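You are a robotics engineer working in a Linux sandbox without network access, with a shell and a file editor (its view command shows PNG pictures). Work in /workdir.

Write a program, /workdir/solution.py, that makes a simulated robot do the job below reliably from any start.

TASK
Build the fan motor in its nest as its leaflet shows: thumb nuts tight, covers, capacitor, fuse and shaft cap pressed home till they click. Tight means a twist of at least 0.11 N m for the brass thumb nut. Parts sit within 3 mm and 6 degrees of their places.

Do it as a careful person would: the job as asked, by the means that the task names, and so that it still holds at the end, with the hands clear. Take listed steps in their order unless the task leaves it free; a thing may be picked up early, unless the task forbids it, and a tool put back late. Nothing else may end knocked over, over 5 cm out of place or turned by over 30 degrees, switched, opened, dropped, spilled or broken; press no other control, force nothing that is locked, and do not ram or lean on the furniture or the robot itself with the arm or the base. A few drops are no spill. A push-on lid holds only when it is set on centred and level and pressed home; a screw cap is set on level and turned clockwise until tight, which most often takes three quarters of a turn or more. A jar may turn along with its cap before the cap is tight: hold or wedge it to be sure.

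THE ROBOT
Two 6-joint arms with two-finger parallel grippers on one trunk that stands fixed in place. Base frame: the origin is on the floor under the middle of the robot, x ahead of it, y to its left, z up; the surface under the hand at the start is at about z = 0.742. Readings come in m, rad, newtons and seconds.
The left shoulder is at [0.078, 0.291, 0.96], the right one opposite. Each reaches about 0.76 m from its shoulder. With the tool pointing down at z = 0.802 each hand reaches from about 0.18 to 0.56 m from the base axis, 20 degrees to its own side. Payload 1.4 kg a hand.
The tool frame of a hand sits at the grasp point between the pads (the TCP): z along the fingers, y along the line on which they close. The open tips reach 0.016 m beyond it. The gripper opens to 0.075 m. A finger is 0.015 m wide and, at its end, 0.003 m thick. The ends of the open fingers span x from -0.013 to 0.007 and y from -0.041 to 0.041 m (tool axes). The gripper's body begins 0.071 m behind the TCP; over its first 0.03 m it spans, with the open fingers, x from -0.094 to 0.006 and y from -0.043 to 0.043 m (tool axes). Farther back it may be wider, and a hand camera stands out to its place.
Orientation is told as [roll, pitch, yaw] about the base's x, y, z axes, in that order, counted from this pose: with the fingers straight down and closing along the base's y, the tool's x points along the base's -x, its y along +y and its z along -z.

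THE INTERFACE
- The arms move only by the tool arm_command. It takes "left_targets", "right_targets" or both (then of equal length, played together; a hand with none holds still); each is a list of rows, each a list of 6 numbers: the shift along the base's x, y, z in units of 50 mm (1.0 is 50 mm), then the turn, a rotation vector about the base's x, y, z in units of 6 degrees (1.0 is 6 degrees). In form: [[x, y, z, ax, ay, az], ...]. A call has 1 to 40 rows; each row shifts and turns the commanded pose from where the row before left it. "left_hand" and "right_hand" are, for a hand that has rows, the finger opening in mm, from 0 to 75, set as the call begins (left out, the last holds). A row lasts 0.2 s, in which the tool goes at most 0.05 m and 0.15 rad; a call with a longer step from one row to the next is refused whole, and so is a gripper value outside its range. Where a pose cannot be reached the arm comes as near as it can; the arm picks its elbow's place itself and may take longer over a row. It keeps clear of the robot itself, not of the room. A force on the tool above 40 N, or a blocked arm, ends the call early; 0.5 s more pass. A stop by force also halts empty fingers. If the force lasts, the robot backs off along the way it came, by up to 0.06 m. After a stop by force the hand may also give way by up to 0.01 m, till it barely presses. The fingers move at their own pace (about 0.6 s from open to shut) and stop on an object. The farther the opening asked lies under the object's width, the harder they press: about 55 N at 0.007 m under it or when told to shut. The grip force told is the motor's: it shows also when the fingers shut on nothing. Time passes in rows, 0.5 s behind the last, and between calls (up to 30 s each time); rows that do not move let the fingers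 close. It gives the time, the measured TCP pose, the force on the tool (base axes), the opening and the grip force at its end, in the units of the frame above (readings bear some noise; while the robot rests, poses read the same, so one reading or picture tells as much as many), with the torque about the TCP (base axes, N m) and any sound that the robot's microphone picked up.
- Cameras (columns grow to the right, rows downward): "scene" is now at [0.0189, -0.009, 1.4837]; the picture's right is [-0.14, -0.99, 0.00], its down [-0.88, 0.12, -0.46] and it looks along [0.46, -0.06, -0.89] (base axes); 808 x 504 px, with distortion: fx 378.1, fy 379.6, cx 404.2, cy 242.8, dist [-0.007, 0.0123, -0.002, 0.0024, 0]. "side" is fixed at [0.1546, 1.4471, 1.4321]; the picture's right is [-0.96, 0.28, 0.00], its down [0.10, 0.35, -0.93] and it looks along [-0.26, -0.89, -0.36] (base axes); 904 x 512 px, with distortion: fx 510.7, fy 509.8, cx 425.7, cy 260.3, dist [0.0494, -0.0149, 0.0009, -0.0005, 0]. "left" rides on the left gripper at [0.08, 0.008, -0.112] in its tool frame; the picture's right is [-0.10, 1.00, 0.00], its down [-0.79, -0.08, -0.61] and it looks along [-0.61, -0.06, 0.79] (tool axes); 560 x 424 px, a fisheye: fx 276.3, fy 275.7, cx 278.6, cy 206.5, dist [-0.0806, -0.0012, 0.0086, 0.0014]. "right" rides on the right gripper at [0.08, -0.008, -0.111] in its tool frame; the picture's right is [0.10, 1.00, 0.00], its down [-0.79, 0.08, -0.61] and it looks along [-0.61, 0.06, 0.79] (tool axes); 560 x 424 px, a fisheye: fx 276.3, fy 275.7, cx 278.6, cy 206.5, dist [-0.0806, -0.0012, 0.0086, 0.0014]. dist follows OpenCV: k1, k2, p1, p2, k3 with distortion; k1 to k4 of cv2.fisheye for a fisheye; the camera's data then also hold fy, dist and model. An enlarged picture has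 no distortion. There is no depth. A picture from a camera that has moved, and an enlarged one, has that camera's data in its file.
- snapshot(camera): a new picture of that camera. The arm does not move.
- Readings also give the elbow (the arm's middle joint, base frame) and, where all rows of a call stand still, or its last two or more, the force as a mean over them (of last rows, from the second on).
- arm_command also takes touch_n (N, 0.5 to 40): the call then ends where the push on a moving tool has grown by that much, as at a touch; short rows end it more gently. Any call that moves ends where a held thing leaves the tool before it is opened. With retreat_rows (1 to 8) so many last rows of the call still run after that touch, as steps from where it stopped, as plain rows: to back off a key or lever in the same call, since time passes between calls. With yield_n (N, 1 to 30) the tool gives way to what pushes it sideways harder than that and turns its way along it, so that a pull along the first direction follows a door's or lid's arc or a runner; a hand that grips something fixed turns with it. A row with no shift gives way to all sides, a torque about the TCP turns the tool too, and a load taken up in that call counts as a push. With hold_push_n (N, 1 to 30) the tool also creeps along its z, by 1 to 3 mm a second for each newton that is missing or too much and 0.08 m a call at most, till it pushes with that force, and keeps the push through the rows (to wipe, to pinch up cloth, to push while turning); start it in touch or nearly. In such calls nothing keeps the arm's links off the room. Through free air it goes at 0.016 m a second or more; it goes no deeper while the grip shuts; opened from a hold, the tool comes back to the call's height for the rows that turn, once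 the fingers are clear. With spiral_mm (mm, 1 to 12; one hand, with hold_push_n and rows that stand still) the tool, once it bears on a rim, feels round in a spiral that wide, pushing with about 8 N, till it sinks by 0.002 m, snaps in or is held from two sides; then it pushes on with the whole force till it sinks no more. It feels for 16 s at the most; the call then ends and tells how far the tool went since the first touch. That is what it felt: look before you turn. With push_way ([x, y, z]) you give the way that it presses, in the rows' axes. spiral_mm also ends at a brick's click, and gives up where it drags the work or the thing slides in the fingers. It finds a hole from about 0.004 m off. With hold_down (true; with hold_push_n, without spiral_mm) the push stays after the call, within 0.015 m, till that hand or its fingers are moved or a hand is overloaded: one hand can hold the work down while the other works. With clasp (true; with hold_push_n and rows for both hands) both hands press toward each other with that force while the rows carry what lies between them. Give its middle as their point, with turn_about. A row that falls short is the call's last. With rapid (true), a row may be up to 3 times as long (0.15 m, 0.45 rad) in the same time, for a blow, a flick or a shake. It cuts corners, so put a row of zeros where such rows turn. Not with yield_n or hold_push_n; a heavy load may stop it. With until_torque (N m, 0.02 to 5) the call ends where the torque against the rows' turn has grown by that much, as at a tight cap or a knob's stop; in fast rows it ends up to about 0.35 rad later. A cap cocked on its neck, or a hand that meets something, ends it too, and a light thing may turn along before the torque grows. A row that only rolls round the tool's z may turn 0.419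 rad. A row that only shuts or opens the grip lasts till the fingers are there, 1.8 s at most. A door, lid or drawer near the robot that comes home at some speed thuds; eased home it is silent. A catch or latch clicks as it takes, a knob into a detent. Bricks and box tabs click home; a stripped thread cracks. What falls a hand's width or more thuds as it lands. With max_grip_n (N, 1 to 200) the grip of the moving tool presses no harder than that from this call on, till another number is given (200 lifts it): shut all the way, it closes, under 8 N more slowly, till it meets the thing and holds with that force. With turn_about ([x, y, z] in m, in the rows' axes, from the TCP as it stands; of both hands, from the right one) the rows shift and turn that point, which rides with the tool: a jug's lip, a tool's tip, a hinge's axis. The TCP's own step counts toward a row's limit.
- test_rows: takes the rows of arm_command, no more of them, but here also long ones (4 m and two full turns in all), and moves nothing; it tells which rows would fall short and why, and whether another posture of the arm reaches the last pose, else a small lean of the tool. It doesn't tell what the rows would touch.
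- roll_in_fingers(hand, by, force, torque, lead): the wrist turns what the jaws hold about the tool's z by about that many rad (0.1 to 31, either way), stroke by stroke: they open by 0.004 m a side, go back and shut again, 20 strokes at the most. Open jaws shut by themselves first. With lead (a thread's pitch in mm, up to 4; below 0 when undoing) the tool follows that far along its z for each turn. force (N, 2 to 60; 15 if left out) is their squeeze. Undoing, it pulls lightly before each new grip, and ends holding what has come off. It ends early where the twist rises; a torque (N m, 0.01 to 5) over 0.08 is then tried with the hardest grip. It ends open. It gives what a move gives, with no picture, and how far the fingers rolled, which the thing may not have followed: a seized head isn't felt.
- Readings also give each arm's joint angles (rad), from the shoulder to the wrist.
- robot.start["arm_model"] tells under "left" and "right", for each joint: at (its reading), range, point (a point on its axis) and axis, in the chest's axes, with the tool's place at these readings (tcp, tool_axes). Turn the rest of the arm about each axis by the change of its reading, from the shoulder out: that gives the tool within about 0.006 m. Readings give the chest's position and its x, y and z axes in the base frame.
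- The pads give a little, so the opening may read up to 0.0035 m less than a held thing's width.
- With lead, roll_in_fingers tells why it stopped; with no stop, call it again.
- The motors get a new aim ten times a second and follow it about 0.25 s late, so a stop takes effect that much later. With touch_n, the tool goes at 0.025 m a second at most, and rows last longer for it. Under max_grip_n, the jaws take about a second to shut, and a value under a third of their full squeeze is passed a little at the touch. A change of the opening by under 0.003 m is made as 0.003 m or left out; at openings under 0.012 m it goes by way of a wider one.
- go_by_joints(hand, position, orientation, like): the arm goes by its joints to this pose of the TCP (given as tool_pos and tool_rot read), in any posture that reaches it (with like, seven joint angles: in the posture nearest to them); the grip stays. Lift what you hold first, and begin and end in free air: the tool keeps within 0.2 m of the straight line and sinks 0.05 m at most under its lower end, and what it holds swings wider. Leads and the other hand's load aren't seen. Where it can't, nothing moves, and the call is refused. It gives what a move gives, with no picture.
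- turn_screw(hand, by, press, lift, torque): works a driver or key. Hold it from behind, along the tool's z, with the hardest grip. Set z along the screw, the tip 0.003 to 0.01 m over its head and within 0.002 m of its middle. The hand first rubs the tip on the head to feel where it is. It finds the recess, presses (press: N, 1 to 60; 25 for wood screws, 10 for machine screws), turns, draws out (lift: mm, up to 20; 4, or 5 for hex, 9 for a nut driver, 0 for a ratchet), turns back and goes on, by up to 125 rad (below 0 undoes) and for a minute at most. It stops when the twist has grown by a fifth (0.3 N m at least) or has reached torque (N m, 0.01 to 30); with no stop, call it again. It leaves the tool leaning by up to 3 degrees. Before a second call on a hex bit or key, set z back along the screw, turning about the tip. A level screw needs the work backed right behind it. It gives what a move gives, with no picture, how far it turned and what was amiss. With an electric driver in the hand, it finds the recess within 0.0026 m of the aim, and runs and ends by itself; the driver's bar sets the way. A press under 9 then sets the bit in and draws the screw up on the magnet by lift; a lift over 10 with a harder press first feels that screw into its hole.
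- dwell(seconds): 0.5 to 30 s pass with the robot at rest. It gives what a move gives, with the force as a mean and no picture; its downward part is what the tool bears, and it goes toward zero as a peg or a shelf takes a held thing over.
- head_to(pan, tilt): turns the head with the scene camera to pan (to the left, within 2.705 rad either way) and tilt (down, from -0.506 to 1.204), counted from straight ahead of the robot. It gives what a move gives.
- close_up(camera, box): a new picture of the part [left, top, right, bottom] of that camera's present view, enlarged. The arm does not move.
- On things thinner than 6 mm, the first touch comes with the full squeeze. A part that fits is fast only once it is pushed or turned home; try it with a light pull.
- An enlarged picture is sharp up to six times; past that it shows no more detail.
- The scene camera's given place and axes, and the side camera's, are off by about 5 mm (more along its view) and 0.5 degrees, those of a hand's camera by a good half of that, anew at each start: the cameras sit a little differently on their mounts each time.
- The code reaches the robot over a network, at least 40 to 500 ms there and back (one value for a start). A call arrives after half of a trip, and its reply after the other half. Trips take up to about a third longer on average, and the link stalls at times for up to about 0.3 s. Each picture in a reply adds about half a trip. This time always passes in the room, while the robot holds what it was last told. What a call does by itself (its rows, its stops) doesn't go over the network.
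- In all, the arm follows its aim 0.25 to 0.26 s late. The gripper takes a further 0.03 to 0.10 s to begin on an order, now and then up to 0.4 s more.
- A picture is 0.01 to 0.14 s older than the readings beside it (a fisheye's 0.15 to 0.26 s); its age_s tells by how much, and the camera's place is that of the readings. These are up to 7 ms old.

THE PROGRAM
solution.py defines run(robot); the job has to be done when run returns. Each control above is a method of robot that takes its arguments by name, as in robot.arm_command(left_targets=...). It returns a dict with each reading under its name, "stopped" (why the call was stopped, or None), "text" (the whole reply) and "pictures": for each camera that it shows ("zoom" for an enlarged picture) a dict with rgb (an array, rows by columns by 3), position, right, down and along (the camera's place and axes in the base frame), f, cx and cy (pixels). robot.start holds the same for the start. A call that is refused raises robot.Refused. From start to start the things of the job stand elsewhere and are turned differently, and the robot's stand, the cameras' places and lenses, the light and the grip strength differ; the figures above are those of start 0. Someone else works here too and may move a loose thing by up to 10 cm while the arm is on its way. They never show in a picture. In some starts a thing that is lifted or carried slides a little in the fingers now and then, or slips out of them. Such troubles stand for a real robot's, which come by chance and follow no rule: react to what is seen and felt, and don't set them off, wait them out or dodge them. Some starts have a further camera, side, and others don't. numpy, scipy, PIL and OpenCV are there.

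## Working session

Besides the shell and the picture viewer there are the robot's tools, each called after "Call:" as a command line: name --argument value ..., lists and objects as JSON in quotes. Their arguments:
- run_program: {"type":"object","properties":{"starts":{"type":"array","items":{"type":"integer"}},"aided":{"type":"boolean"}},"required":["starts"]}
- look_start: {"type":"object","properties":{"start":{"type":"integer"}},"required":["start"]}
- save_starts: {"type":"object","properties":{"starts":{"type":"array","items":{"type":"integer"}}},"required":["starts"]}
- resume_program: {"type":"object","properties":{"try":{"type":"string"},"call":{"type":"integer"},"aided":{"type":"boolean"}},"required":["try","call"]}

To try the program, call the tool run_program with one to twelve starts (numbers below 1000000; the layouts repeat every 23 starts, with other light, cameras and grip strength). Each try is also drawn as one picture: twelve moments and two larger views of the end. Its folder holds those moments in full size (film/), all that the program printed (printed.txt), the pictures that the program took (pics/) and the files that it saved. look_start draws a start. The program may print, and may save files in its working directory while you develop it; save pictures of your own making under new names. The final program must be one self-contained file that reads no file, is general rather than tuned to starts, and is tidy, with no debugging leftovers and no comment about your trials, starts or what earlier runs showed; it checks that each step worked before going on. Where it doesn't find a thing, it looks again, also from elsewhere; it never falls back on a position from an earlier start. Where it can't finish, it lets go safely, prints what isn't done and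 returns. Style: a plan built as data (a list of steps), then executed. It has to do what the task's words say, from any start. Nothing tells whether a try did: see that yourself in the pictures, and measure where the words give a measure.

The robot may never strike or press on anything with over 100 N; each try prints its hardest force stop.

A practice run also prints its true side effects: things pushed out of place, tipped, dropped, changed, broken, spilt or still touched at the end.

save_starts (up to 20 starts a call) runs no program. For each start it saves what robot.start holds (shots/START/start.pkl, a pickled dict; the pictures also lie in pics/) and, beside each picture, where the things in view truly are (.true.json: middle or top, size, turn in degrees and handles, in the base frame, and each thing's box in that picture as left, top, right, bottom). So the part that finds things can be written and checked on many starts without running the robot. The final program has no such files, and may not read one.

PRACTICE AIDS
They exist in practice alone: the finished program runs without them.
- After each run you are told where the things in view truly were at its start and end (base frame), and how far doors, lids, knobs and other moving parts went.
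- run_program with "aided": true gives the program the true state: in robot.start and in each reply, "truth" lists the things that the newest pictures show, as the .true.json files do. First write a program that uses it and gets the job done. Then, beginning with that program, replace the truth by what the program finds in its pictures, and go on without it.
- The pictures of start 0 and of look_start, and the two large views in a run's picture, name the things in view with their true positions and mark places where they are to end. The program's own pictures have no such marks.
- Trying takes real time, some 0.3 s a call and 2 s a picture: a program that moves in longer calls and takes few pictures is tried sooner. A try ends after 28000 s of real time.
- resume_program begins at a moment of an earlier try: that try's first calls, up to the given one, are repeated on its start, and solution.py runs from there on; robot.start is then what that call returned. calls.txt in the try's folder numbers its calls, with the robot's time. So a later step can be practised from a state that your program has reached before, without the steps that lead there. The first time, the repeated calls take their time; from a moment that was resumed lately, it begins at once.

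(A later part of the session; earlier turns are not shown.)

```bash
cd /workdir; cat src/20_models.py; sed -n 1,241p src/30_vision.py
```

```text
# ---------------------------------------------------------------- the things of the job

STANDING, LYING, UPSIDE_DOWN, ON_EDGE = range(4)
ATTITUDES = np.eye(3), spin(1, np.pi / 2), spin(0, np.pi), spin(0, np.pi / 2)


@dataclass
class Mark:
    """Pairs of close places on a face (mm), some of which differ in brightness by over `level` if its sign is 1, and none if it is -1."""
    pairs: np.ndarray
    normal: np.ndarray
    sign: int
    level: float


@dataclass(eq=False)
class Kind:
    """A sort of thing. Its z is up when it is built in, from its foot; sizes are in mm."""
    solids: list
    colours: tuple          # dark and bright end of each of its colours, in balanced light
    holds: tuple = ()       # how far down, as heights over its foot, the fingertips may reach; the best first
    jaws: tuple = (0, 0)    # its width there along x and y
    turns: int = 0          # how many turns about z leave it the same; 0 if it is round
    reversible: bool = False
    stands: bool = True     # whether it is likely to be found standing
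    lies: bool = False
    marks: tuple = ()       # what tells its ends apart
    squash: float = 99.0    # how far under its width the fingers are sent
    thumb: tuple = ()       # the opening with which the fingertips press on it, and at what height
    weight: float = 0.0     # N

    def __post_init__(self):
        self.corners = np.vstack([solid.corners for solid in self.solids])
        self.height = self.corners[:, 2].max()
        self.middle = UP * self.height / 2
        self.radius = np.linalg.norm(self.corners - self.middle, axis=1).max()
        self.skin = np.vstack([solid.skin() for solid in self.solids if np.ptp(solid.z) > MM])
        self.bulk = max(self.solids, key=lambda solid: solid.half.prod())
        self.square = abs(self.height / 2 - self.bulk.half[1]) < 2 * MM
        self.attitudes = [STANDING, LYING] + [UPSIDE_DOWN] * (not self.reversible and not self.marks) + [ON_EDGE] * (self.turns == 2 and not self.square)

    def attitude(self, T):
        """How it rests at a pose, as far as its outline shows."""
        if abs(T[2, 2]) > 0.7 or abs(T[2, 1]) > 0.7 and self.turns == 2 and self.square:
            return UPSIDE_DOWN if T[2, 2] < 0 and UPSIDE_DOWN in self.attitudes else STANDING
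        return ON_EDGE if abs(T[2, 1]) > 0.7 and ON_EDGE in self.attitudes else LYING

    def turned_over(self, T, angle=np.pi):
        return T @ motion(np.r_[0, 0, 0, angle, 0, 0], self.middle)

    def resting(self, place, yaw, attitude):
        """Its pose on the table with its bulk over a place; if it lies, with its top toward `yaw`."""
        turn = spin(2, yaw) @ ATTITUDES[attitude]
        height = -((self.corners - self.bulk.middle) @ turn[2]).min()
        return pose(np.r_[place[:2], TABLE_Z + height] - turn @ self.bulk.middle, turn)


def four(x, y):
    return [(x, y), (-x, y), (-x, -y), (x, -y)]


def label(x, y, z, *bands):
    """Marks for a box: large print on its top, bands with and without print on its broad faces, and none elsewhere."""
    def patch(normal, sign, xs, ys, zs, lag=(0, 0.6, 0)):
        grid = np.array(list(itertools.product(xs, ys, zs)))
        return Mark(np.array([grid - lag, grid + lag]), np.array(normal), sign, 0.08)

    across, deep = np.linspace(-0.65 * y, 0.65 * y, 21), np.linspace(-0.3 * x, 0.3 * x, 6)
    return (patch(UP, 1, deep, across, [z]), patch(-UP, -1, deep, across, [0]),
            *(patch((0, side, 0), -1, deep, [side * y], np.linspace(0.2 * z, 0.8 * z, 21), (0, 0, 0.6)) for side in (1, -1)),
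            *(patch((side, 0, 0), sign, [side * x], across, np.linspace(low, high, 6)) for side in (1, -1) for sign, low, high in bands))


def mouth(radius, step, height):
    """Marks for a cap: the edge of a hole in its foot and a step round its top, and neither at the other end."""
    ring = spin(2, np.arange(48) * np.pi / 24)[:, :, 0]
    ends = [Mark(np.array([ring * 3, ring * 5.3]) + UP * z, -sign * UP, sign, 0.3) for z, sign in ((0, 1), (height, -1))]
    return (*ends, *(Mark(np.array([[radius * way + UP * (z + up + lag) for way in arc for up in np.linspace(-0.7, 0.7, 8)] for lag in (-0.3, 0.3)]),
                          arc[3], sign, 0.025) for arc in np.split(ring, 8) for z, sign in ((step, 1), (height - step, -1))))


def cover(colour):
    return Kind([Prism(21.2, (0, 20.5), bore=19, bevel=0.4, shows="tbs"),
                 Prism(21.2, (20.5, 22.5), bore=5.1, bevel=0.4, mouth=0.8, shows="tT"),
                 Prism(11.5, (22, 25), bore=8.8, bevel=0.4, mouth=0.8, shows="tT")],
                (colour,), holds=(10, 14, 17), jaws=(42.4, 42.4), thumb=(31, 22.5))


POSTS = four(31.5, 31.5)
MAT = (77, 94, 76)
GREEN = ((48, 59, 47), (92, 112, 91))
BROWN = ((66, 48, 40), (128, 94, 78))
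WOOD = ((105, 70, 38), (200, 146, 92))
STEEL = ((115, 110, 102), (215, 210, 204))
PAPER = ((160, 152, 132), (240, 232, 210))
BLACK = ((20, 21, 19), (82, 78, 75))

NEST = Kind([Prism((92.5, 52.4), (0, 9.6), 0.3), Prism((79.9, 39.8), (9.6, 13), 8, shows="t"),
             Prism(10.6, (12.6, 23.1), bore=8.55, bevel=0.4, mouth=0.8, shows="tsT"),
             Prism((12.4, 22.5), (13, 17), 0.3, bore=(9.5, 19.6), at=(66, 0), shows="tbTBo"),
             Prism((10.45, 14.5), (13, 17), 0.3, bore=(7.55, 11.6), at=(-66, 0), shows="tbTBo"),
             *(Prism(6, (13, 49.85), at=at) for at in POSTS),
             *(Prism(2.32, (49.8, 88), at=at, shows="s") for at in POSTS),
             *(Prism(2.5, (88, 100), at=at, bevel=0.8, shows="tso") for at in POSTS),
             *(Prism(2.8, (12.4, 15.1), at=at, shows="t") for at in four(86.2, 46.2)),
             *(Prism((16.8, 6.4), (9.6, 12.4), 0.3, at=at, shows="") for at in four(75.7, 46.2)),
             *(Prism((6.2, 10.7), (9.6, 12.4), 0.3, at=at, shows="") for at in four(86.3, 29.1))],
            (WOOD, STEEL), turns=1)

KINDS = {
    "stator": Kind([Prism(40, (12, 30), 8.2, bore=23.5), Prism(34.8, (0, 12), bore=26, shows=""),
                    Prism(34.8, (30, 41.5), bore=26, bevel=3, shows="to"),
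                    *(Prism(3, (29.9, 30), at=at, shows="t") for at in POSTS)],
                   (((100, 50, 20), (215, 125, 62)), BLACK), holds=(32,), jaws=(69.6, 69.6), turns=4, weight=5.6),
    "shield": Kind([Prism(40, (15.8, 18.8), 8.2, bore=4.8, shows="tb"),
                    Prism(10.55, (18.4, 28.7), bore=8.55, bevel=0.4, mouth=0.8, shows="tsT"),
                    *(Prism(6, (0, 15.8), at=at, bore=2.9, shows="bs") for at in POSTS),
                    *(Prism(2.85, (18.7, 18.8), at=at, shows="t") for at in POSTS),
                    *(Prism(5.2, (18.7, 18.8), at=at, shows="t") for at in ((29, 0), (0, 29), (-29, 0), (0, -29)))],
                   (STEEL,), holds=(20.3,), jaws=(21.1, 21.1), turns=4, weight=0.7),
    "rotor": Kind([Prism(4, (0, 33.3), bevel=1.2, shows="bs"), Prism(22.5, (33.3, 55.6), bevel=1.55, shows="tbso"),
                   Prism(21, (33.3, 55.6), shows="tb"), Prism(4, (54.4, 135), bevel=1.2, shows="ts")],
                  (STEEL,), holds=(68, 90, 112, 14), jaws=(8, 8), lies=True, weight=2.6),
    "blue cover": cover(((25, 42, 62), (88, 118, 168))),
    "black cover": cover(BLACK),
    "felt ring": Kind([Prism(18, (0, 16), bore=11.2, bevel=0.3)], (((115, 106, 82), (228, 210, 168)),),
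                      holds=(8, 11), jaws=(36, 36), reversible=True, squash=3.5, thumb=(27, 16)),
    "capacitor": Kind([Prism((9, 19), (0, 30), 0.9, bevel=0.9)], (BLACK, ((70, 66, 62), (118, 110, 102))), holds=(12,), jaws=(18, 38), turns=2, thumb=(0, 30),
                      stands=False, lies=True, marks=label(9, 19, 30, (1, 19, 25), (-1, 2.5, 6))),
    "fuse": Kind([Prism((7, 11), (0, 24), 0.6, bevel=0.6)], (((125, 120, 108), (240, 232, 218)),),
                 holds=(9,), jaws=(14, 22), turns=2, thumb=(0, 24), stands=False, lies=True, marks=label(7, 11, 24, (1, 15.5, 19.5), (-1, 13.1, 13.9), (-1, 2.5, 5.5))),
    "shaft cap": Kind([Prism(7.5, (0, 20.1), bevel=0.4, shows="tbso"), Prism(7.2, (20.1, 21.7), shows="to"),
                       Prism(4.8, (21.7, 23.3), shows="")], (((112, 88, 14), (232, 190, 54)),),
                      holds=(6,), jaws=(15, 15), thumb=(0, 23.3), stands=False, lies=True, marks=mouth(7.4, 20, 23.3)),
    "spacer": Kind([Prism(8, (0, 12), bore=4.5, bevel=0.4, mouth=0.8, shows="tbsT")], (((55, 16, 12), (175, 76, 65)),),
                   holds=(3.5, 5.5), jaws=(16, 16), reversible=True),
    "nut": Kind([Prism(8.7, (3.7, 14), bore=2.9, mouth=0.8, shows="tbT"), Prism(8.97, (4.5, 13.2), bore=8, shows="s"),
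                 Prism(6.4, (0, 3.7), bore=2.9, shows="bs")],
                (((52, 43, 12), (235, 200, 95)),), holds=(4,), jaws=(18, 18)),
    "bush": Kind([Prism(8, (0, 20), bore=4.5, bevel=0.4, mouth=0.8, shows="tbsT")], (((42, 27, 8), (215, 158, 90)),),
                 holds=(12,), jaws=(16, 16), thumb=(10, 20), reversible=True),
    "stand": Kind([Prism(33.4, (0, 7.8), bevel=0.5), Prism(26.1, (7.8, 44.8), bore=4.8, bevel=0.5, shows="tsT")],
                  (WOOD,), holds=(28, 35), jaws=(52.2, 52.2), turns=1, weight=0.7),
}

LEAFLET = Hull([(x, y, z) for x in (-215, 215) for y, z in ((0, 0), (160, 260), (165, 0))])
LEAFLET_FACE = np.array([(x, 0.615 * z, z) for x in np.arange(-0.215, 0.22, 0.012) for z in np.arange(0, 0.265, 0.012)])
SHELF = Hull(list(itertools.product((-110, 168), (-435, 435), (800, 863))))
SHELF_EDGE = np.array([(x, y, z) for y in np.arange(-0.435, 0.44, 0.015) for x, z in (
    *((0.168, z) for z in np.linspace(0.8, 0.863, 5)), *((x, 0.863) for x in np.arange(0.033, 0.16, 0.015)))])

FINGER = [(6.5, 0, 16), (-5.5, 0, 16), (6.5, 3, 16), (-5.5, 3, 16), (-19, 0, 0), (-19, 7, 0), (7, 7, 0), (7, 0, -70),
          (7, 29, -70), (7, 27, -48), (-64, 0, -42), (-64, 26, -42), (-90, 0, -65), (-90, 29, -65)]
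FINGERTIPS = np.array([(6.5, 0, 16), (-5.5, 0, 16)]) * MM
PAD = np.array([-1, 0, 10]) * MM
SIGHT = np.array([-0.55, 0, 0.83])
OPEN_FINGERS = [Wire([(x, side * (37.5 + y), z) for x, y, z in line]) for side in (1, -1) for line in (
    [(6.3, 0, 15.6), (-4.5, 0, 15.5), (-12.2, 0, 7.5), (-18.9, 0, -0.6), (-31.8, 0, -20.7), (-45, 0, -40.8)],
    [(7.8, 1.8, 13.6), (7.8, 3, 7.6), (7.9, 4.2, -0.4)])]
HAND_BODY = [Hull(list(itertools.product(*box))) for box in (
    ((-95, 8), (-46, 46), (-64, -102)), ((-80, -8), (-36, 36), (-100, -270)),
    ((0, 80), (-14, 14), (-117, -131)))]
HAND_BODY.append(Hull(np.array(list(itertools.product((-12, 12), (-20, 20), (-12, 12)))) @ spin(1, 38 * DEG) + (87, 0, -121.5)))


@functools.lru_cache(None)
def fingers(opening_mm):
    return [Hull([(x, side * (y + opening_mm / 2), z) for x, y, z in FINGER]) for side in (1, -1)]


def gripper(opening):
    return fingers(round(opening / MM)) + HAND_BODY

# ---------------------------------------------------------------- fitting solids to a picture

def camera_of(picture):
    axes = np.array([picture["right"], picture["down"], picture["along"]]).T
    return pose(picture["position"], Rotation.from_matrix(axes).as_matrix())


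def in_sight(eye, points, bodies):
    """Which points no body hides from the eye."""
    seen = np.ones(len(points), bool)
    for solids, T in bodies:
        back = inverse(T)
        start, local = carry(back, eye), carry(back, points)
        for solid in solids:
            seen[seen] = ~solid.hides(start, local[seen], 0.9 * MM)
    return seen


class View:
    """An enlarged picture, the pose of its camera, and the doubt where the table is in it. Bodies are pairs of solids and a pose."""

    TONES = np.array([[0.33, 0.34, 0.33], [0.9, -0.9, 0.0], [0.35, 0.35, -0.7]], np.float32)
    RIM = 48

    def __init__(self, picture, camera, doubt=spread(0, 0)):
        self.rgb, self.f = picture["rgb"], picture["f"]
        self.centre = np.array([picture["cx"], picture["cy"]])
        self.size = np.array(self.rgb.shape[1::-1])
        self.camera, self.doubt = camera, doubt
        exposure = np.float32(np.clip(95 / (np.median(self.rgb[::4, ::4].mean(-1)) + 1), 0.9, 2))
        self.tones = cv2.GaussianBlur(self.rgb * exposure, (0, 0), 1.0) @ self.TONES.T
        self.responses = {}

    @property
    def eye(self):
        return self.camera[:3, 3]

    def depth(self, points):
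        return (points - self.eye) @ self.camera[:3, 2]

    def project(self, points):
        local = (points - self.eye) @ self.camera[:3, :3]
        return self.centre + self.f * local[..., :2] / np.maximum(local[..., 2:], 1e-3)

    def holds(self, pixels, margin=0):
        return ((pixels > margin) & (pixels < self.size - 1 - margin)).all(-1)

    def onto_level(self, pixels, z):
        rays = np.concatenate([(pixels - self.centre) / self.f, np.ones_like(pixels[..., :1])], -1)
        rays = rays @ self.camera[:3, :3].T
        return self.eye + rays * (z - self.eye[2]) / rays[..., 2:]

    @staticmethod
    def sample(image, pixels):
        grid = pixels.astype(np.float32).reshape(len(pixels), -1, 2)
        out = cv2.remap(image, grid, None, cv2.INTER_LINEAR, borderMode=cv2.BORDER_REPLICATE)
        return out.reshape(pixels.shape[:-1] + image.shape[2:])

    def visible(self, points, bodies):
        seen = self.holds(self.project(points), 4)
        seen[seen] = in_sight(self.eye, points[seen], bodies)
        return seen

    def silhouette(self, bodies):
        mask = np.zeros(self.rgb.shape[:2], np.uint8)
        for solids, T in bodies:
            for solid in solids:
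                corners = carry(T, solid.corners)
                corners = corners[self.depth(corners) > 0.01]
                if len(corners) > 2:
                    cv2.fillConvexPoly(mask, cv2.convexHull(self.project(corners).round().astype(np.int32)), 1)
        return mask

    def marked(self, kind, T, others):
        """How well the picture bears out the kind's marks, if it has this pose."""
        score = 0.0
        for mark in kind.marks:
            pairs = carry(T, mark.pairs * MM)
            weight = min(1, 2.5 * T[:3, :3] @ mark.normal @ unit(self.eye - pairs[0].mean(0)) - 0.5)
            seen = weight > 0 and self.visible(pairs[0], others)
            if np.mean(seen) > 0.5:
                a, b = self.sample(self.tones, self.project(pairs[:, seen]))[..., 0]
                contrast = np.percentile(np.abs(a - b) / (np.maximum(a, b) + 20), 85)
                score += weight * mark.sign * np.log(np.clip(contrast / mark.level, 0.3, 4))
        return score

    def right_way_round(self, kind, T, others, lead=0.0):
        """Of the ways in which a marked thing could rest within the same outline, the one that its marks show, and by what lead."""
        ways = 4 if kind.square else 2
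        turned = [kind.turned_over(T, 2 * np.pi * k / ways) for k in range(ways)]
        fits = [self.fit([(kind.solids, one)], others, carry(T, kind.middle), spread(2, 2), 4 * MM) for one in turned]
        scores = np.array([self.marked(kind, fit.motion @ one, others) + 5 * fit.support for fit, one in zip(fits, turned)])
        scores[0] += lead
        return turned[scores.argmax()] if scores.argmax() else T, np.ptp(np.sort(scores)[-2:])

    def edges(self, bodies, others=(), gap=7):
        """Points and tangents of the visible edges of the bodies, some `gap` pixels apart."""
        points, tangents = [np.zeros((0, 3))], [np.zeros((0, 3))]
        for solids, T in bodies:
            eye = carry(inverse(T), self.eye)
            for solid in solids:
                step = gap * max(np.linalg.norm(solid.middle - eye), 0.05) / self.f
                p, t = solid.edges(eye, min(step, max(4 * MM, solid.radius / 4)))
                points.append(carry(T, p))
                tangents.append(t @ T[:3, :3].T)
        points, tangents = np.vstack(points), np.vstack(tangents)
        seen = self.visible(points, [*bodies, *others])
        return points[seen], tangents[seen]

    def normals(self, points, tangents):
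        pixels = self.project(points)
        along = unit(self.project(points + 1e-4 * tangents) - pixels)
        return pixels, along @ np.array([[0, 1], [-1, 0]])

    def crossings(self, pixels, normals, reach):
        """Offsets and weights of the picture's edges along each normal."""
        steps = np.arange(-reach - 2, reach + 3)
        along = normals @ np.array([[0, -1], [1, 0]])
        grid = (pixels[:, None, None] + steps[None, :, None, None] * normals[:, None, None]
                + np.array([-2.5, 0, 2.5])[None, None, :, None] * along[:, None, None])
        strip = self.sample(self.tones, grid)
        profile = strip.mean(2)
        slope = np.linalg.norm(profile[:, 2:] - profile[:, :-2], axis=-1) / 2
        sideways = np.linalg.norm(strip[:, 2:-2, 2] - strip[:, 2:-2, 0], axis=-1) / 5
        left, mid, right = slope[:, :-2], slope[:, 1:-1], slope[:, 2:]
        peak = (mid > left) & (mid >= right)
        offsets = steps[2:-2] + np.where(peak, (right - left) / np.maximum(2 * (2 * mid - left - right), 1e-6), 0)
        weights = peak * mid ** 2 / (mid ** 2 + 3.0 ** 2 + (3 * sideways) ** 2) * (mid / (mid + 6)) ** 0.5
        return offsets, weights

    def slopes(self, shrink):
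        """The products xx, xy and yy of the picture's slopes, after shrinking it by a whole factor."""
        w, h = self.size // shrink
        products = np.zeros((3, h, w), np.float32)
        for k in range(3):
            tone = cv2.resize(self.tones[:h * shrink, :w * shrink, k], (w, h), interpolation=cv2.INTER_AREA)
            dx, dy = (cv2.Sobel(tone, cv2.CV_32F, order, 1 - order, scale=1 / 8) for order in (1, 0))
            for product, a, b in zip(products, (dx, dx, dy), (dx, dy, dy)):
                product += a * b
        return products

    def response(self, shrink):
        """Edge strength in eight directions on the shrunk picture."""
        if shrink not in self.responses:
            xx, xy, yy = self.slopes(shrink)
            ways = spin(2, np.arange(8) * np.pi / 8)[:, :2, 0].tolist()
            maps = (((a * a * xx + 2 * a * b * xy + b * b * yy) / (xx + yy + 16)) ** 3 for a, b in ways)
            self.responses[shrink] = [np.pad(np.int8(np.rint(127 * (m - 0.7 * cv2.blur(m, (9, 9))))), self.RIM) for m in maps]
        return self.responses[shrink]

    def shifts(self, bodies, others, about, prior, reach, count=3):
        """The best few twists, pure shifts within reach, that lay the edges on the picture's; with scores."""
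        points, tangents = self.edges(bodies, others, 8)
        if len(points) < 8:
            return [(0.0, np.zeros(6))]
        scale = np.median(self.depth(points)) / self.f
        shrink = int(np.clip(round(reach / scale / 16), 1, 5))
        r = min(int(reach / scale / shrink) + 1, self.RIM - 1)
        pixels, normals = self.normals(points, tangents)
        maps = self.response(shrink)
        bins = np.round(heading(normals.T) / (np.pi / 8)).astype(int) % 8
        score = np.zeros((2 * r + 1, 2 * r + 1), np.float32)
        for (u, v), b in zip(((pixels + 0.5) / shrink).astype(int) + self.RIM - r, bins):
            score += maps[b][v:v + 2 * r + 1, u:u + 2 * r + 1]
        rows, cols = np.nonzero(score == cv2.dilate(score, np.ones((5, 5))))
        order = np.argsort(-score[rows, cols])[:count]
        ray = (about - self.eye) / self.depth(about)
        across = self.camera[:3, :2] - np.outer(self.camera[:3, 2], ray @ self.camera[:3, :2])
        blend = prior[:3, :3] @ across @ np.linalg.inv(across.T @ prior[:3, :3] @ across) * scale * shrink
        return [(score[v, u] / len(points) ** 0.7, np.r_[blend @ [u - r, v - r], 0, 0, 0])
                for v, u in zip(rows[order], cols[order]) if score[v, u] >= min(0.6 * score.max(), score.max())]

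    def settle(self, bodies, others, about, prior, twist, widths):
        """Draws the bodies' edges onto the picture's, from a twist, with ever narrower windows."""
        information = np.linalg.inv(prior)
        for width in widths:
            start = motion(twist, about)
            points, tangents = self.edges([(s, start @ T) for s, T in bodies], others)
            if len(points) < 8:
                return Fit(np.eye(4), about, np.zeros((6, 6)), 0.0, 0)
            pixels, normals = self.normals(points, tangents)
            offsets, weights = self.crossings(pixels, normals, int(3 * width) + 2)
            local = (points - self.eye) @ self.camera[:3, :3]
            pull = np.c_[normals, -(normals * local[:, :2]).sum(1) / local[:, 2]] * self.f / local[:, 2:]
            pull = pull @ self.camera[:3, :3].T
            rates = np.c_[pull, np.cross(points - about - twist[:3], pull)]
            step = np.zeros(6)
            for _ in range(5):
                match = weights * np.exp(-0.5 * ((offsets - (rates @ step)[:, None]) / width) ** 2)
                total = match.sum(1)
                trust = total / (total + 0.15) * min(1, 60 / len(points)) ** 0.5 / max(width, 1) ** 2
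                aim = (match * offsets).sum(1) / np.maximum(total, 1e-9)
                gain = rates.T @ (rates * trust[:, None])
                step = np.linalg.solve(gain + information, rates.T @ (trust * aim) - information @ twist)
            twist = twist_of(motion(step, about + twist[:3]) @ start, about)
        return Fit(motion(twist, about), about, gain, float(np.minimum(total / 0.5, 1).mean()), len(points))

    def fit(self, bodies, others, about, prior, search=0.0):
        """The rigid motion, with covariance `prior` about a point, that fits the bodies to the picture."""
        starts = [np.zeros(6)]
        if search:
            ray, scored = unit(about - self.eye), []
            for way in (np.r_[ray, 0, 0, 0], np.r_[0, 0, 0, ray]):
                step = 1.3 * prior @ way / np.sqrt(way @ prior @ way)
                starts += [step, -step]
            for start in starts:
                tried = [(solids, motion(start, about) @ T) for solids, T in bodies]
                scored += [(score, start + shift)
                           for score, shift in self.shifts(tried, others, about + start[:3], prior, search, 2)]
            starts = [start for _, start in sorted(scored, key=lambda one: -one[0])[:3]]
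        fits = [self.settle(bodies, others, about, prior, start, (6, 4, 2.5, 1.6, 1.1)) for start in starts]
        return max(fits, key=lambda fit: fit.support * fit.count ** 0.3)

    def resting_fits(self, kind, pixel, others, attitudes, reach):
        """The support and the pose of some good fits of a kind on the table near a pixel, at any turn."""
        fits = []
        for attitude in attitudes:
            place = self.onto_level(pixel, carry(kind.resting((0, 0), 0, attitude), kind.bulk.middle)[2])
            level = attitude in (LYING, ON_EDGE)
            prior = self.doubt + (spread((10, 10, 2), 9) if level and kind.height > 0.1 else spread((10, 10, 0.3), (0.2, 0.2, 8)))
            period = 2 * np.pi / (max(kind.turns, 1) if not level else 1 if len(kind.solids) > 1 else 2)
            step, tries = np.clip(0.005 / kind.radius, 5 * DEG, 15 * DEG), []
            for yaw in np.arange(0, period, step) if level or kind.turns else [0.0]:
                T = kind.resting(place, yaw, attitude)
                score, twist = self.shifts([(kind.solids, T)], others, place, prior, reach, 1)[0]
                tries.append((score, moved(T, twist[:3])))
            for _, T in sorted(tries, key=lambda one: -one[0])[:3]:
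                fit = self.fit([(kind.solids, T)], others, carry(T, kind.bulk.middle), prior)
                fits.append((fit.support, fit.motion @ T))
        return fits


@dataclass
class Fit:
    motion: np.ndarray
    about: np.ndarray
    gain: np.ndarray
    support: float
    count: int
```

```bash
cd /workdir; cat dev/harness.py dev/mk.py dev/l.sh dev/s.sh dev/st1.py; cat src/40_belief.py; ls runs 2>/dev/null | tail -30; ls
```

```text
"""dev harness: logging, overlays, state pickles"""
import sys,os,pickle,io,types,traceback,time
sys.path.insert(0,'/workdir/dev')
import numpy as np,cv2
np.set_printoptions(precision=1,suppress=True,linewidth=200)
C=types.ModuleType('core');sys.modules['core']=C
_src=open('/workdir/dev/core.py').read();open('core_used.py','w').write(_src);exec(compile(_src,os.path.abspath('core_used.py'),'exec'),C.__dict__)
from core import *
G=types.SimpleNamespace(n=0,t=0,B=None,R=None,truth=None,on=True,hook=None)
LOG=open('log.txt','w',buffering=1)
def log(*a): print(G.n,'%.0fs'%G.t,*a,file=LOG)
class Proxy:
    def __init__(s,r): s._r=r;s.start=r.start;s.Refused=r.Refused
    def __getattr__(s,k):
        f=getattr(s._r,k)
        def g(**kw):
            G.n+=1;r=f(**kw);G.t=r.get('time_s',G.t);G.last=r
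            if r.get('truth'):G.truth=r['truth']
            if r.get('stopped'):log('STOPPED',r['stopped'])
            for line in r.get('text','').split('\n'):
                if line and not line.startswith(('left','right','chest','head pan','time_s','stopped','stops so far')) and k!='close_up':log('TEXT',line[:260])
            return r
        return g
class P(pickle.Pickler):
    def persistent_id(s,o):
        if isinstance(o,Proxy):return 'robot'
        if isinstance(o,C.Kind):return next(k for k,v in {**KINDS,'nest':NEST}.items() if v is o)
        if isinstance(o,C.View):return 'none'
class U(pickle.Unpickler):
    def persistent_load(s,k): return G.R if k=='robot' else None if k=='none' else {**KINDS,'nest':NEST}[k]
def save(tag,*st):
    with open(f'state_{tag}_{G.n}.pkl','wb') as f:P(f).dump((G.n,G.B,st))
def load(path):
    G.n,G.B,st=U(open(path,'rb')).load()
    for t in G.B.things:
        if t.strain is None:t.strain=np.eye(4)
    for h in G.B.hands:h.__dict__.setdefault('sounds','');h.__dict__.setdefault('most_grip',200)
    G.B.__dict__.setdefault('frame',(808,504));G.B.__dict__.setdefault('shunned',[])
    return st
def rel(T):
    N=G.B.pose(G.B.nest);L=inverse(N)@T;p=L[:3,3]/MM;p[2]=(T[2,3]-TABLE_Z)/MM
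    return 'at %s tilt %s yaw %.1f'%(p,np.degrees(L[:2,2]),np.degrees(np.arctan2(L[1,0],L[0,0])))
def held(h): return next((t for t in G.B.things if t.holder is h),None) if G.B else None
def wrapm(cls,name,after=None,before=None):
    f=getattr(cls,name)
    def g(*a,**k):
        x=before(*a,**k) if before else None
        r=f(*a,**k)
        if after:after(r,x,*a,**k)
        return r
    setattr(cls,name,g)
def a_send(r,x,h,aims,*a,**k):
    if G.B is None or G.B.nest.lost:return
    t=held(h);who=[f.name for f in traceback.extract_stack()[:-2] if f.name not in('g','move','send')][-2:]
    log(' ',h.side[0],'.'.join(who),len(aims),rel(G.B.pose(t)) if t else 'tcp %s'%(h.true()[:3,3]/MM),'F',h.wrench[:3],'w%.1f g%.0f'%(h.width/MM,h.squeeze),'Tz%.2f'%h.wrench[5] if 'stroke' in who else '')
wrapm(C.Hand,'send',a_send)
NL=open('nudge.txt','w',buffering=1)
def a_nudge(r,x,h,point,shift): print(*np.round(np.r_[x[0]*1e3,(x[1]-x[0])*1e3,(h.aim-x[0])*1e3,(h.q-x[0])*1e3,h.bias(h.q)*1e3,shift*1e3,(carry(h.true(),point)-carry(h.true(x[0]),point))*1e3,h.wrench[2]],2),file=NL)
wrapm(C.Hand,'nudge',a_nudge,lambda h,*a:(h.q,h.aim))
def a_fit(r,x,*a,**k): G.fit=r
wrapm(C.View,'fit',a_fit)
def a_study(r,x,B,h,V,t,*a,**k):
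    f=G.fit;tw=twist_of(f.motion,f.about)
    log('   see',t.name,'ok' if r else 'NO','sup %.2f n%d'%(f.support,f.count),'d',tw[:3]/MM,tw[3:]/DEG,rel(B.pose(t)) if t is not B.nest else '')
    if not hasattr(V,'im'):V.im=(255*(V.rgb/255.)**.75).astype(np.uint8);pickle.dump((dict(rgb=None,f=V.f,cx=V.centre[0],cy=V.centre[1]),V.camera,h.true(),h.width,t.name,x),open(f'v_{G.n}.pkl','wb'));cv2.imwrite(f'raw_{G.n}.png',V.rgb[...,::-1])
    cam=V.camera;V.camera=h.camera()
    Pt,_=V.edges(B.bodies(B.group(t)),B.in_the_way(h,V,t),8)
    for u in V.project(Pt):cv2.circle(V.im,tuple(int(round(x*16)) for x in u),18,((255,0,255) if t.holder else (0,255,255)) if r else (255,0,0),-1,cv2.LINE_AA,4)
    V.camera=cam;cv2.imwrite(f'look_{G.n}.jpg',V.im[::-1,::-1,::-1])
wrapm(C.Bench,'study',a_study,lambda B,h,V,t,*a,**k:B.pose(t))
def a_plan(p,x,B,t,*a,**k):
    pit=lambda T:np.arctan2(-T[2,0],-T[2,2])/DEG
    log('PLAN',t.name,p and '%s pitch %.0f>%.0f final %s cost %.1f open %.0f goal %s'%(p.hand.side,pit(B.pose(t)@p.grasp),pit(p.tool),p.final,p.cost,p.opening/MM,rel(p.goal)))
wrapm(C,'plan_carry',a_plan);wrapm(C,'plan_held',a_plan);wrapm(C,'plan_aside',a_plan);wrapm(C,'plan_rough',a_plan)
wrapm(C.Bench,'read_marks',lambda r,x,B,h,t:t.kind.marks and log('   marks %.1f>%.1f'%(x,t.sure),'FLIP'*(not r)),lambda B,h,t:t.sure)
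C.print=lambda *a:log('PRINT',*a)
wrapm(C.Bench,'recognise',lambda r,x,B,h,t:r or log('OTHERWISE',t.name,rel(B.pose(t))))
def a_over(S,x,B):
    G.S=S;cv2.imwrite(f'over_{G.n}.png',S.view.rgb[...,::-1])
wrapm(C.Bench,'overview',a_over)
def a_survey(r,x,B,*a,**k):
    G.B=B;log('SURVEY lost',[t.name for t in B.things if t.lost])
    V=G.S.view;im=V.rgb.copy()
    for u in V.project(V.edges(B.bodies(B.present()),(),4)[0]):cv2.circle(im,tuple(int(round(x*16)) for x in u),10,(255,0,255),-1,cv2.LINE_AA,4)
    cv2.imwrite(f'survey_{G.n}.jpg',im[...,::-1]);G.S=None
wrapm(C.Bench,'survey',a_survey)
wrapm(C.Bench,'aim_camera',lambda r,x,B,h:log('mount',r,'%.2f'%G.fit.support,twist_of(G.fit.motion,G.fit.about)*1e3))
def a_cal(r,x,B,h): log('offsets',h.side,h.error()*1e3,'trim',h.trim*1e3)
wrapm(C,'calibrate',a_cal)
wrapm(C,'turn_nut',lambda r,x,h,st,se,sw,an:log('TWIST %.3f sweep %.0f lean %.0f asked %.1f turns'%(r,sw/DEG,angle_between(st[:3,2],-UP)/DEG,an/6.28)))
wrapm(C,'fetch',lambda r,x,*a,**k:save('f%02d'%G.k,*r))
def go(robot,steps,state=None,extra=None,fix=None,tries=2):
    C.TRIES=tries
    G.R=Proxy(robot);k=-1;skip=None
    try:
        if state:
            import glob
            st=load(sorted(glob.glob(f'/workdir/runs/{state[0]}*/state_*_{state[1]}.pkl'))[-1])
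            if st:
                f=C.fetch
                def once(*a,**kw): C.fetch=f;return st
                C.fetch=once
            if fix:fix(G.B)
        else: G.B=C.Bench(G.R,[s.part for s in PLAN if isinstance(s,Place)])
        for k in steps:
            G.k=k
            if k==skip:continue
            if C.fetch.__name__!='once':save('s%02d'%k)
            log('==== STEP',k,PLAN[k]);open('mem.txt','a').write('%d cpu %.0f peak %.0f\n'%(k,time.process_time(),__import__('resource').getrusage(0).ru_maxrss/1024))
            if not C.perform(G.B,PLAN[k]):
                print('GAVE UP at',k,PLAN[k],'call',G.n)
                if k not in(3,4,5,6,14,20,22,24,26,32,33):break
                skip=k+1 if k in(3,5,32) else None
        save('s%02d'%(k+1))
        if extra:extra(G.B)
        else:
            with tolerated():C.clear_hands(G.B)
        print('done',G.n,'calls')
    except Exception as e:
        log(traceback.format_exc());print('FAIL at call',G.n,repr(e)[:200])
# solution.py = harness with the core embedded (reads no file)
import sys
h=open('/workdir/dev/harness.py').read().replace("sys.path.insert(0,'/workdir/dev')\n","").replace("_src=open('/workdir/dev/core.py').read()","_src="+repr(open('/workdir/dev/core.py').read()))
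open('/workdir/solution.py','w').write(h+"\ndef run(robot):\n    go(robot,range(len(PLAN)),tries=%s)\n"%sys.argv[1])
#!/bin/bash
# l.sh RUN from to [grep -v pattern]
awk -v a=$2 -v b=$3 '$1+0>=a && $1+0<=b && $1~/^[0-9]+$/' /workdir/runs/$1*/log.txt | grep -Ev "${4:-zzzz}" | sed -E 's/^([0-9]+) [0-9]+s +/\1 /; s/ +/ /g; s/\[ /[/g; s/ \]/]/g; s/-0\. /0 /g; s/-0\.\]/0]/g; s/\. / /g; s/\.\]/]/g' | cut -c1-150
#!/bin/bash
# s.sh RUN : one line per step
python3 - "$@" <<'P'
import sys,glob,re
for d in sorted(sum((glob.glob(f'/workdir/runs/{a}*') for a in sys.argv[1:]),[])):
    print('#',d.split('/')[-1]);out=[]
    for l in open(d+'/log.txt'):
        m=re.match(r'(\d+) (\d+)s +(.*)',l)
        if not m:
            if 'Error' in l and out:out[-1]+=' '+l.strip()[:100]
            continue
        n,t,x=m.groups()
        if x.startswith('==== STEP'):
            w=x.split();out.append(f"{w[2]}@{n} {w[5] if w[3]=='set' else w[3]}")
        elif not out:continue
        elif x.startswith('PLAN'):
            p=re.search(r'(left|right) pitch (\S+) final (\w)',x);out[-1]+=' '+(p[1][0]+p[2]+('' if p[3]=='T' else '*') if p else 'NONE') if 'open' not in x or 'held' not in x else ''
        elif 'enter.rub' in x:out[-1]+='r'
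        elif 'enter.glide' in x:out[-1]+='^'
        elif x.startswith('TWIST'):w=x.split();out[-1]+=f' tw{w[1]}/{w[3]}'
        elif x.startswith('OTHERWISE'):out[-1]+=f' OTHERWISE@{n}'
        elif 'thumb.rub' in x:out[-1]+=' THUMB'
        elif x.startswith('STOPPED'):out[-1]+='T' if 'torque' in x else f' [{n} stop '+x.split('): ')[-1][:22]+']'
        elif x.startswith('TEXT heard'):out[-1]+=' ('+x[12:30].strip()+')'
        elif x.startswith('PRINT'):out[-1]+=f' !{n} '+x[6:70].replace('Trouble: ','')
        elif x.startswith('SURVEY'):out[-1]+=' '+x[7:]
    print('; '.join(re.sub(r's{4,}',lambda m:f's{len(m[0])}',o) for o in out if not re.fullmatch(r'\S+ press',o)),'| end',n,t+'s')
P
# geometry of the nut strokes at a state: python st1.py RUN STEP
import sys,glob,os,types
os.chdir('/tmp');sys.path.insert(0,'/workdir/dev')
from harness import *
import harness
G.R=None
def ld(run,k):
    f=sorted(glob.glob(f'/workdir/runs/{run}/state_s{k:02d}_*.pkl'))[-1];load(f);return G.B
if __name__=='__main__':
  for run,k in(('038_start123',24),('038_start132',22),('038_start127',22),('038_start127',20)):
    B=ld(run,k);nut=B.last_built('nut');N=B.pose(B.nest);seat=carry(N,np.array(PLAN[k].seat)*MM)
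    h,start,sweep=widest_stroke(B,nut,seat)
    print(run,'nest',N[:3,3]*1e3,'yaw %.0f'%(heading(N[:3,0])/DEG),'seat',seat*1e3,h.side,'sweep %.0f'%(sweep/DEG),'start',start[:3,3]*1e3)
    ob={t.name+str(i):B.cloud(t) for i,t in enumerate(B.placed) if t is not nut}
    for a in np.linspace(0,sweep,6):
        T=motion(np.r_[0,0,0,-UP*a],seat)@start;out=[]
        for w in(.017,.026):
            g={n:clearance(gripper(w),T,c[(np.linalg.norm((c[:,:3]-seat)[:,:2],axis=1)>4*MM)],.02) for n,c in ob.items()};g=sorted(g.items(),key=lambda x:x[1])[:2];out.append(' '.join('%s %.1f'%(n,v*1e3) for n,v in g))
        print('  %3.0f'%(a/DEG),T[:3,3]*1e3,np.round(h.joints(T),2).tolist(),' | '.join(out))


# ---------------------------------------------------------------- what is known, and how well

class Belief:
    """One Gaussian over named values: poses (which vary by a twist) and plain vectors."""

    def __init__(self):
        self.values, self.slots, self.cov = {}, {}, np.zeros((0, 0))

    def __getitem__(self, name):
        return self.values[name]

    def set(self, name, value, cov):
        if name not in self.slots:
            self.slots[name] = len(self.cov) + np.arange(len(cov))
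            self.cov = np.pad(self.cov, (0, len(cov)))
        slot = self.slots[name]
        self.cov[slot] = self.cov[:, slot] = 0
        self.cov[np.ix_(slot, slot)] = cov
        self.values[name] = value

    def loosen(self, name, cov):
        self.cov[np.ix_(self.slots[name], self.slots[name])] += cov

    def fade(self, name, keep, size):
        """Lets a vector drift anew about zero, by up to `size`, keeping a share of what it was."""
        slot = self.slots[name]
        self.values[name] = self.values[name] * keep
        self.cov[slot] *= keep[:, None]
        self.cov[:, slot] *= keep
        self.loosen(name, np.diag(size ** 2 * (1 - keep ** 2)))

    @staticmethod
    def nudged(value, step):
        return value + step if value.ndim == 1 else motion(step, value[:3, 3]) @ value

    def rates(self, names, measure):
        """How the vector that `measure` gives changes with the named values."""
        base = measure()
        rates = np.zeros((len(base), len(self.cov)))
        for name in names:
            value, slot = self.values[name], self.slots[name]
            for k, step in zip(slot, np.eye(len(slot)) * 1e-5):
                self.values[name] = self.nudged(value, step)
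                rates[:, k] = (measure() - base) / 1e-5
            self.values[name] = value
        return rates

    def absorb(self, rates, prior, mean, gain):
        """Takes in a measurement whose information is `gain` and that drew a quantity to `mean`."""
        link = self.cov @ rates.T
        step = link @ np.linalg.solve(prior, mean)
        self.cov -= link @ gain @ np.linalg.solve(np.eye(len(prior)) + prior @ gain, link.T)
        self.cov = (self.cov + self.cov.T) / 2
        for name, slot in self.slots.items():
            self.values[name] = self.nudged(self.values[name], step[slot])
036_start78
036_start82
038_start120
038_start122
038_start123
038_start125
038_start126
038_start127
038_start129
038_start130
038_start131
038_start132
038_start133
038_start134
039_start133
040_start140
040_start143
040_start146
040_start150
040_start151
040_start152
040_start154
040_start155
040_start157
040_start158
040_start159
040_start160
041_start146
042_start151
tmp
dev
pics
runs
shots
solution.py
src
start0
survey.py
survey2.py
```

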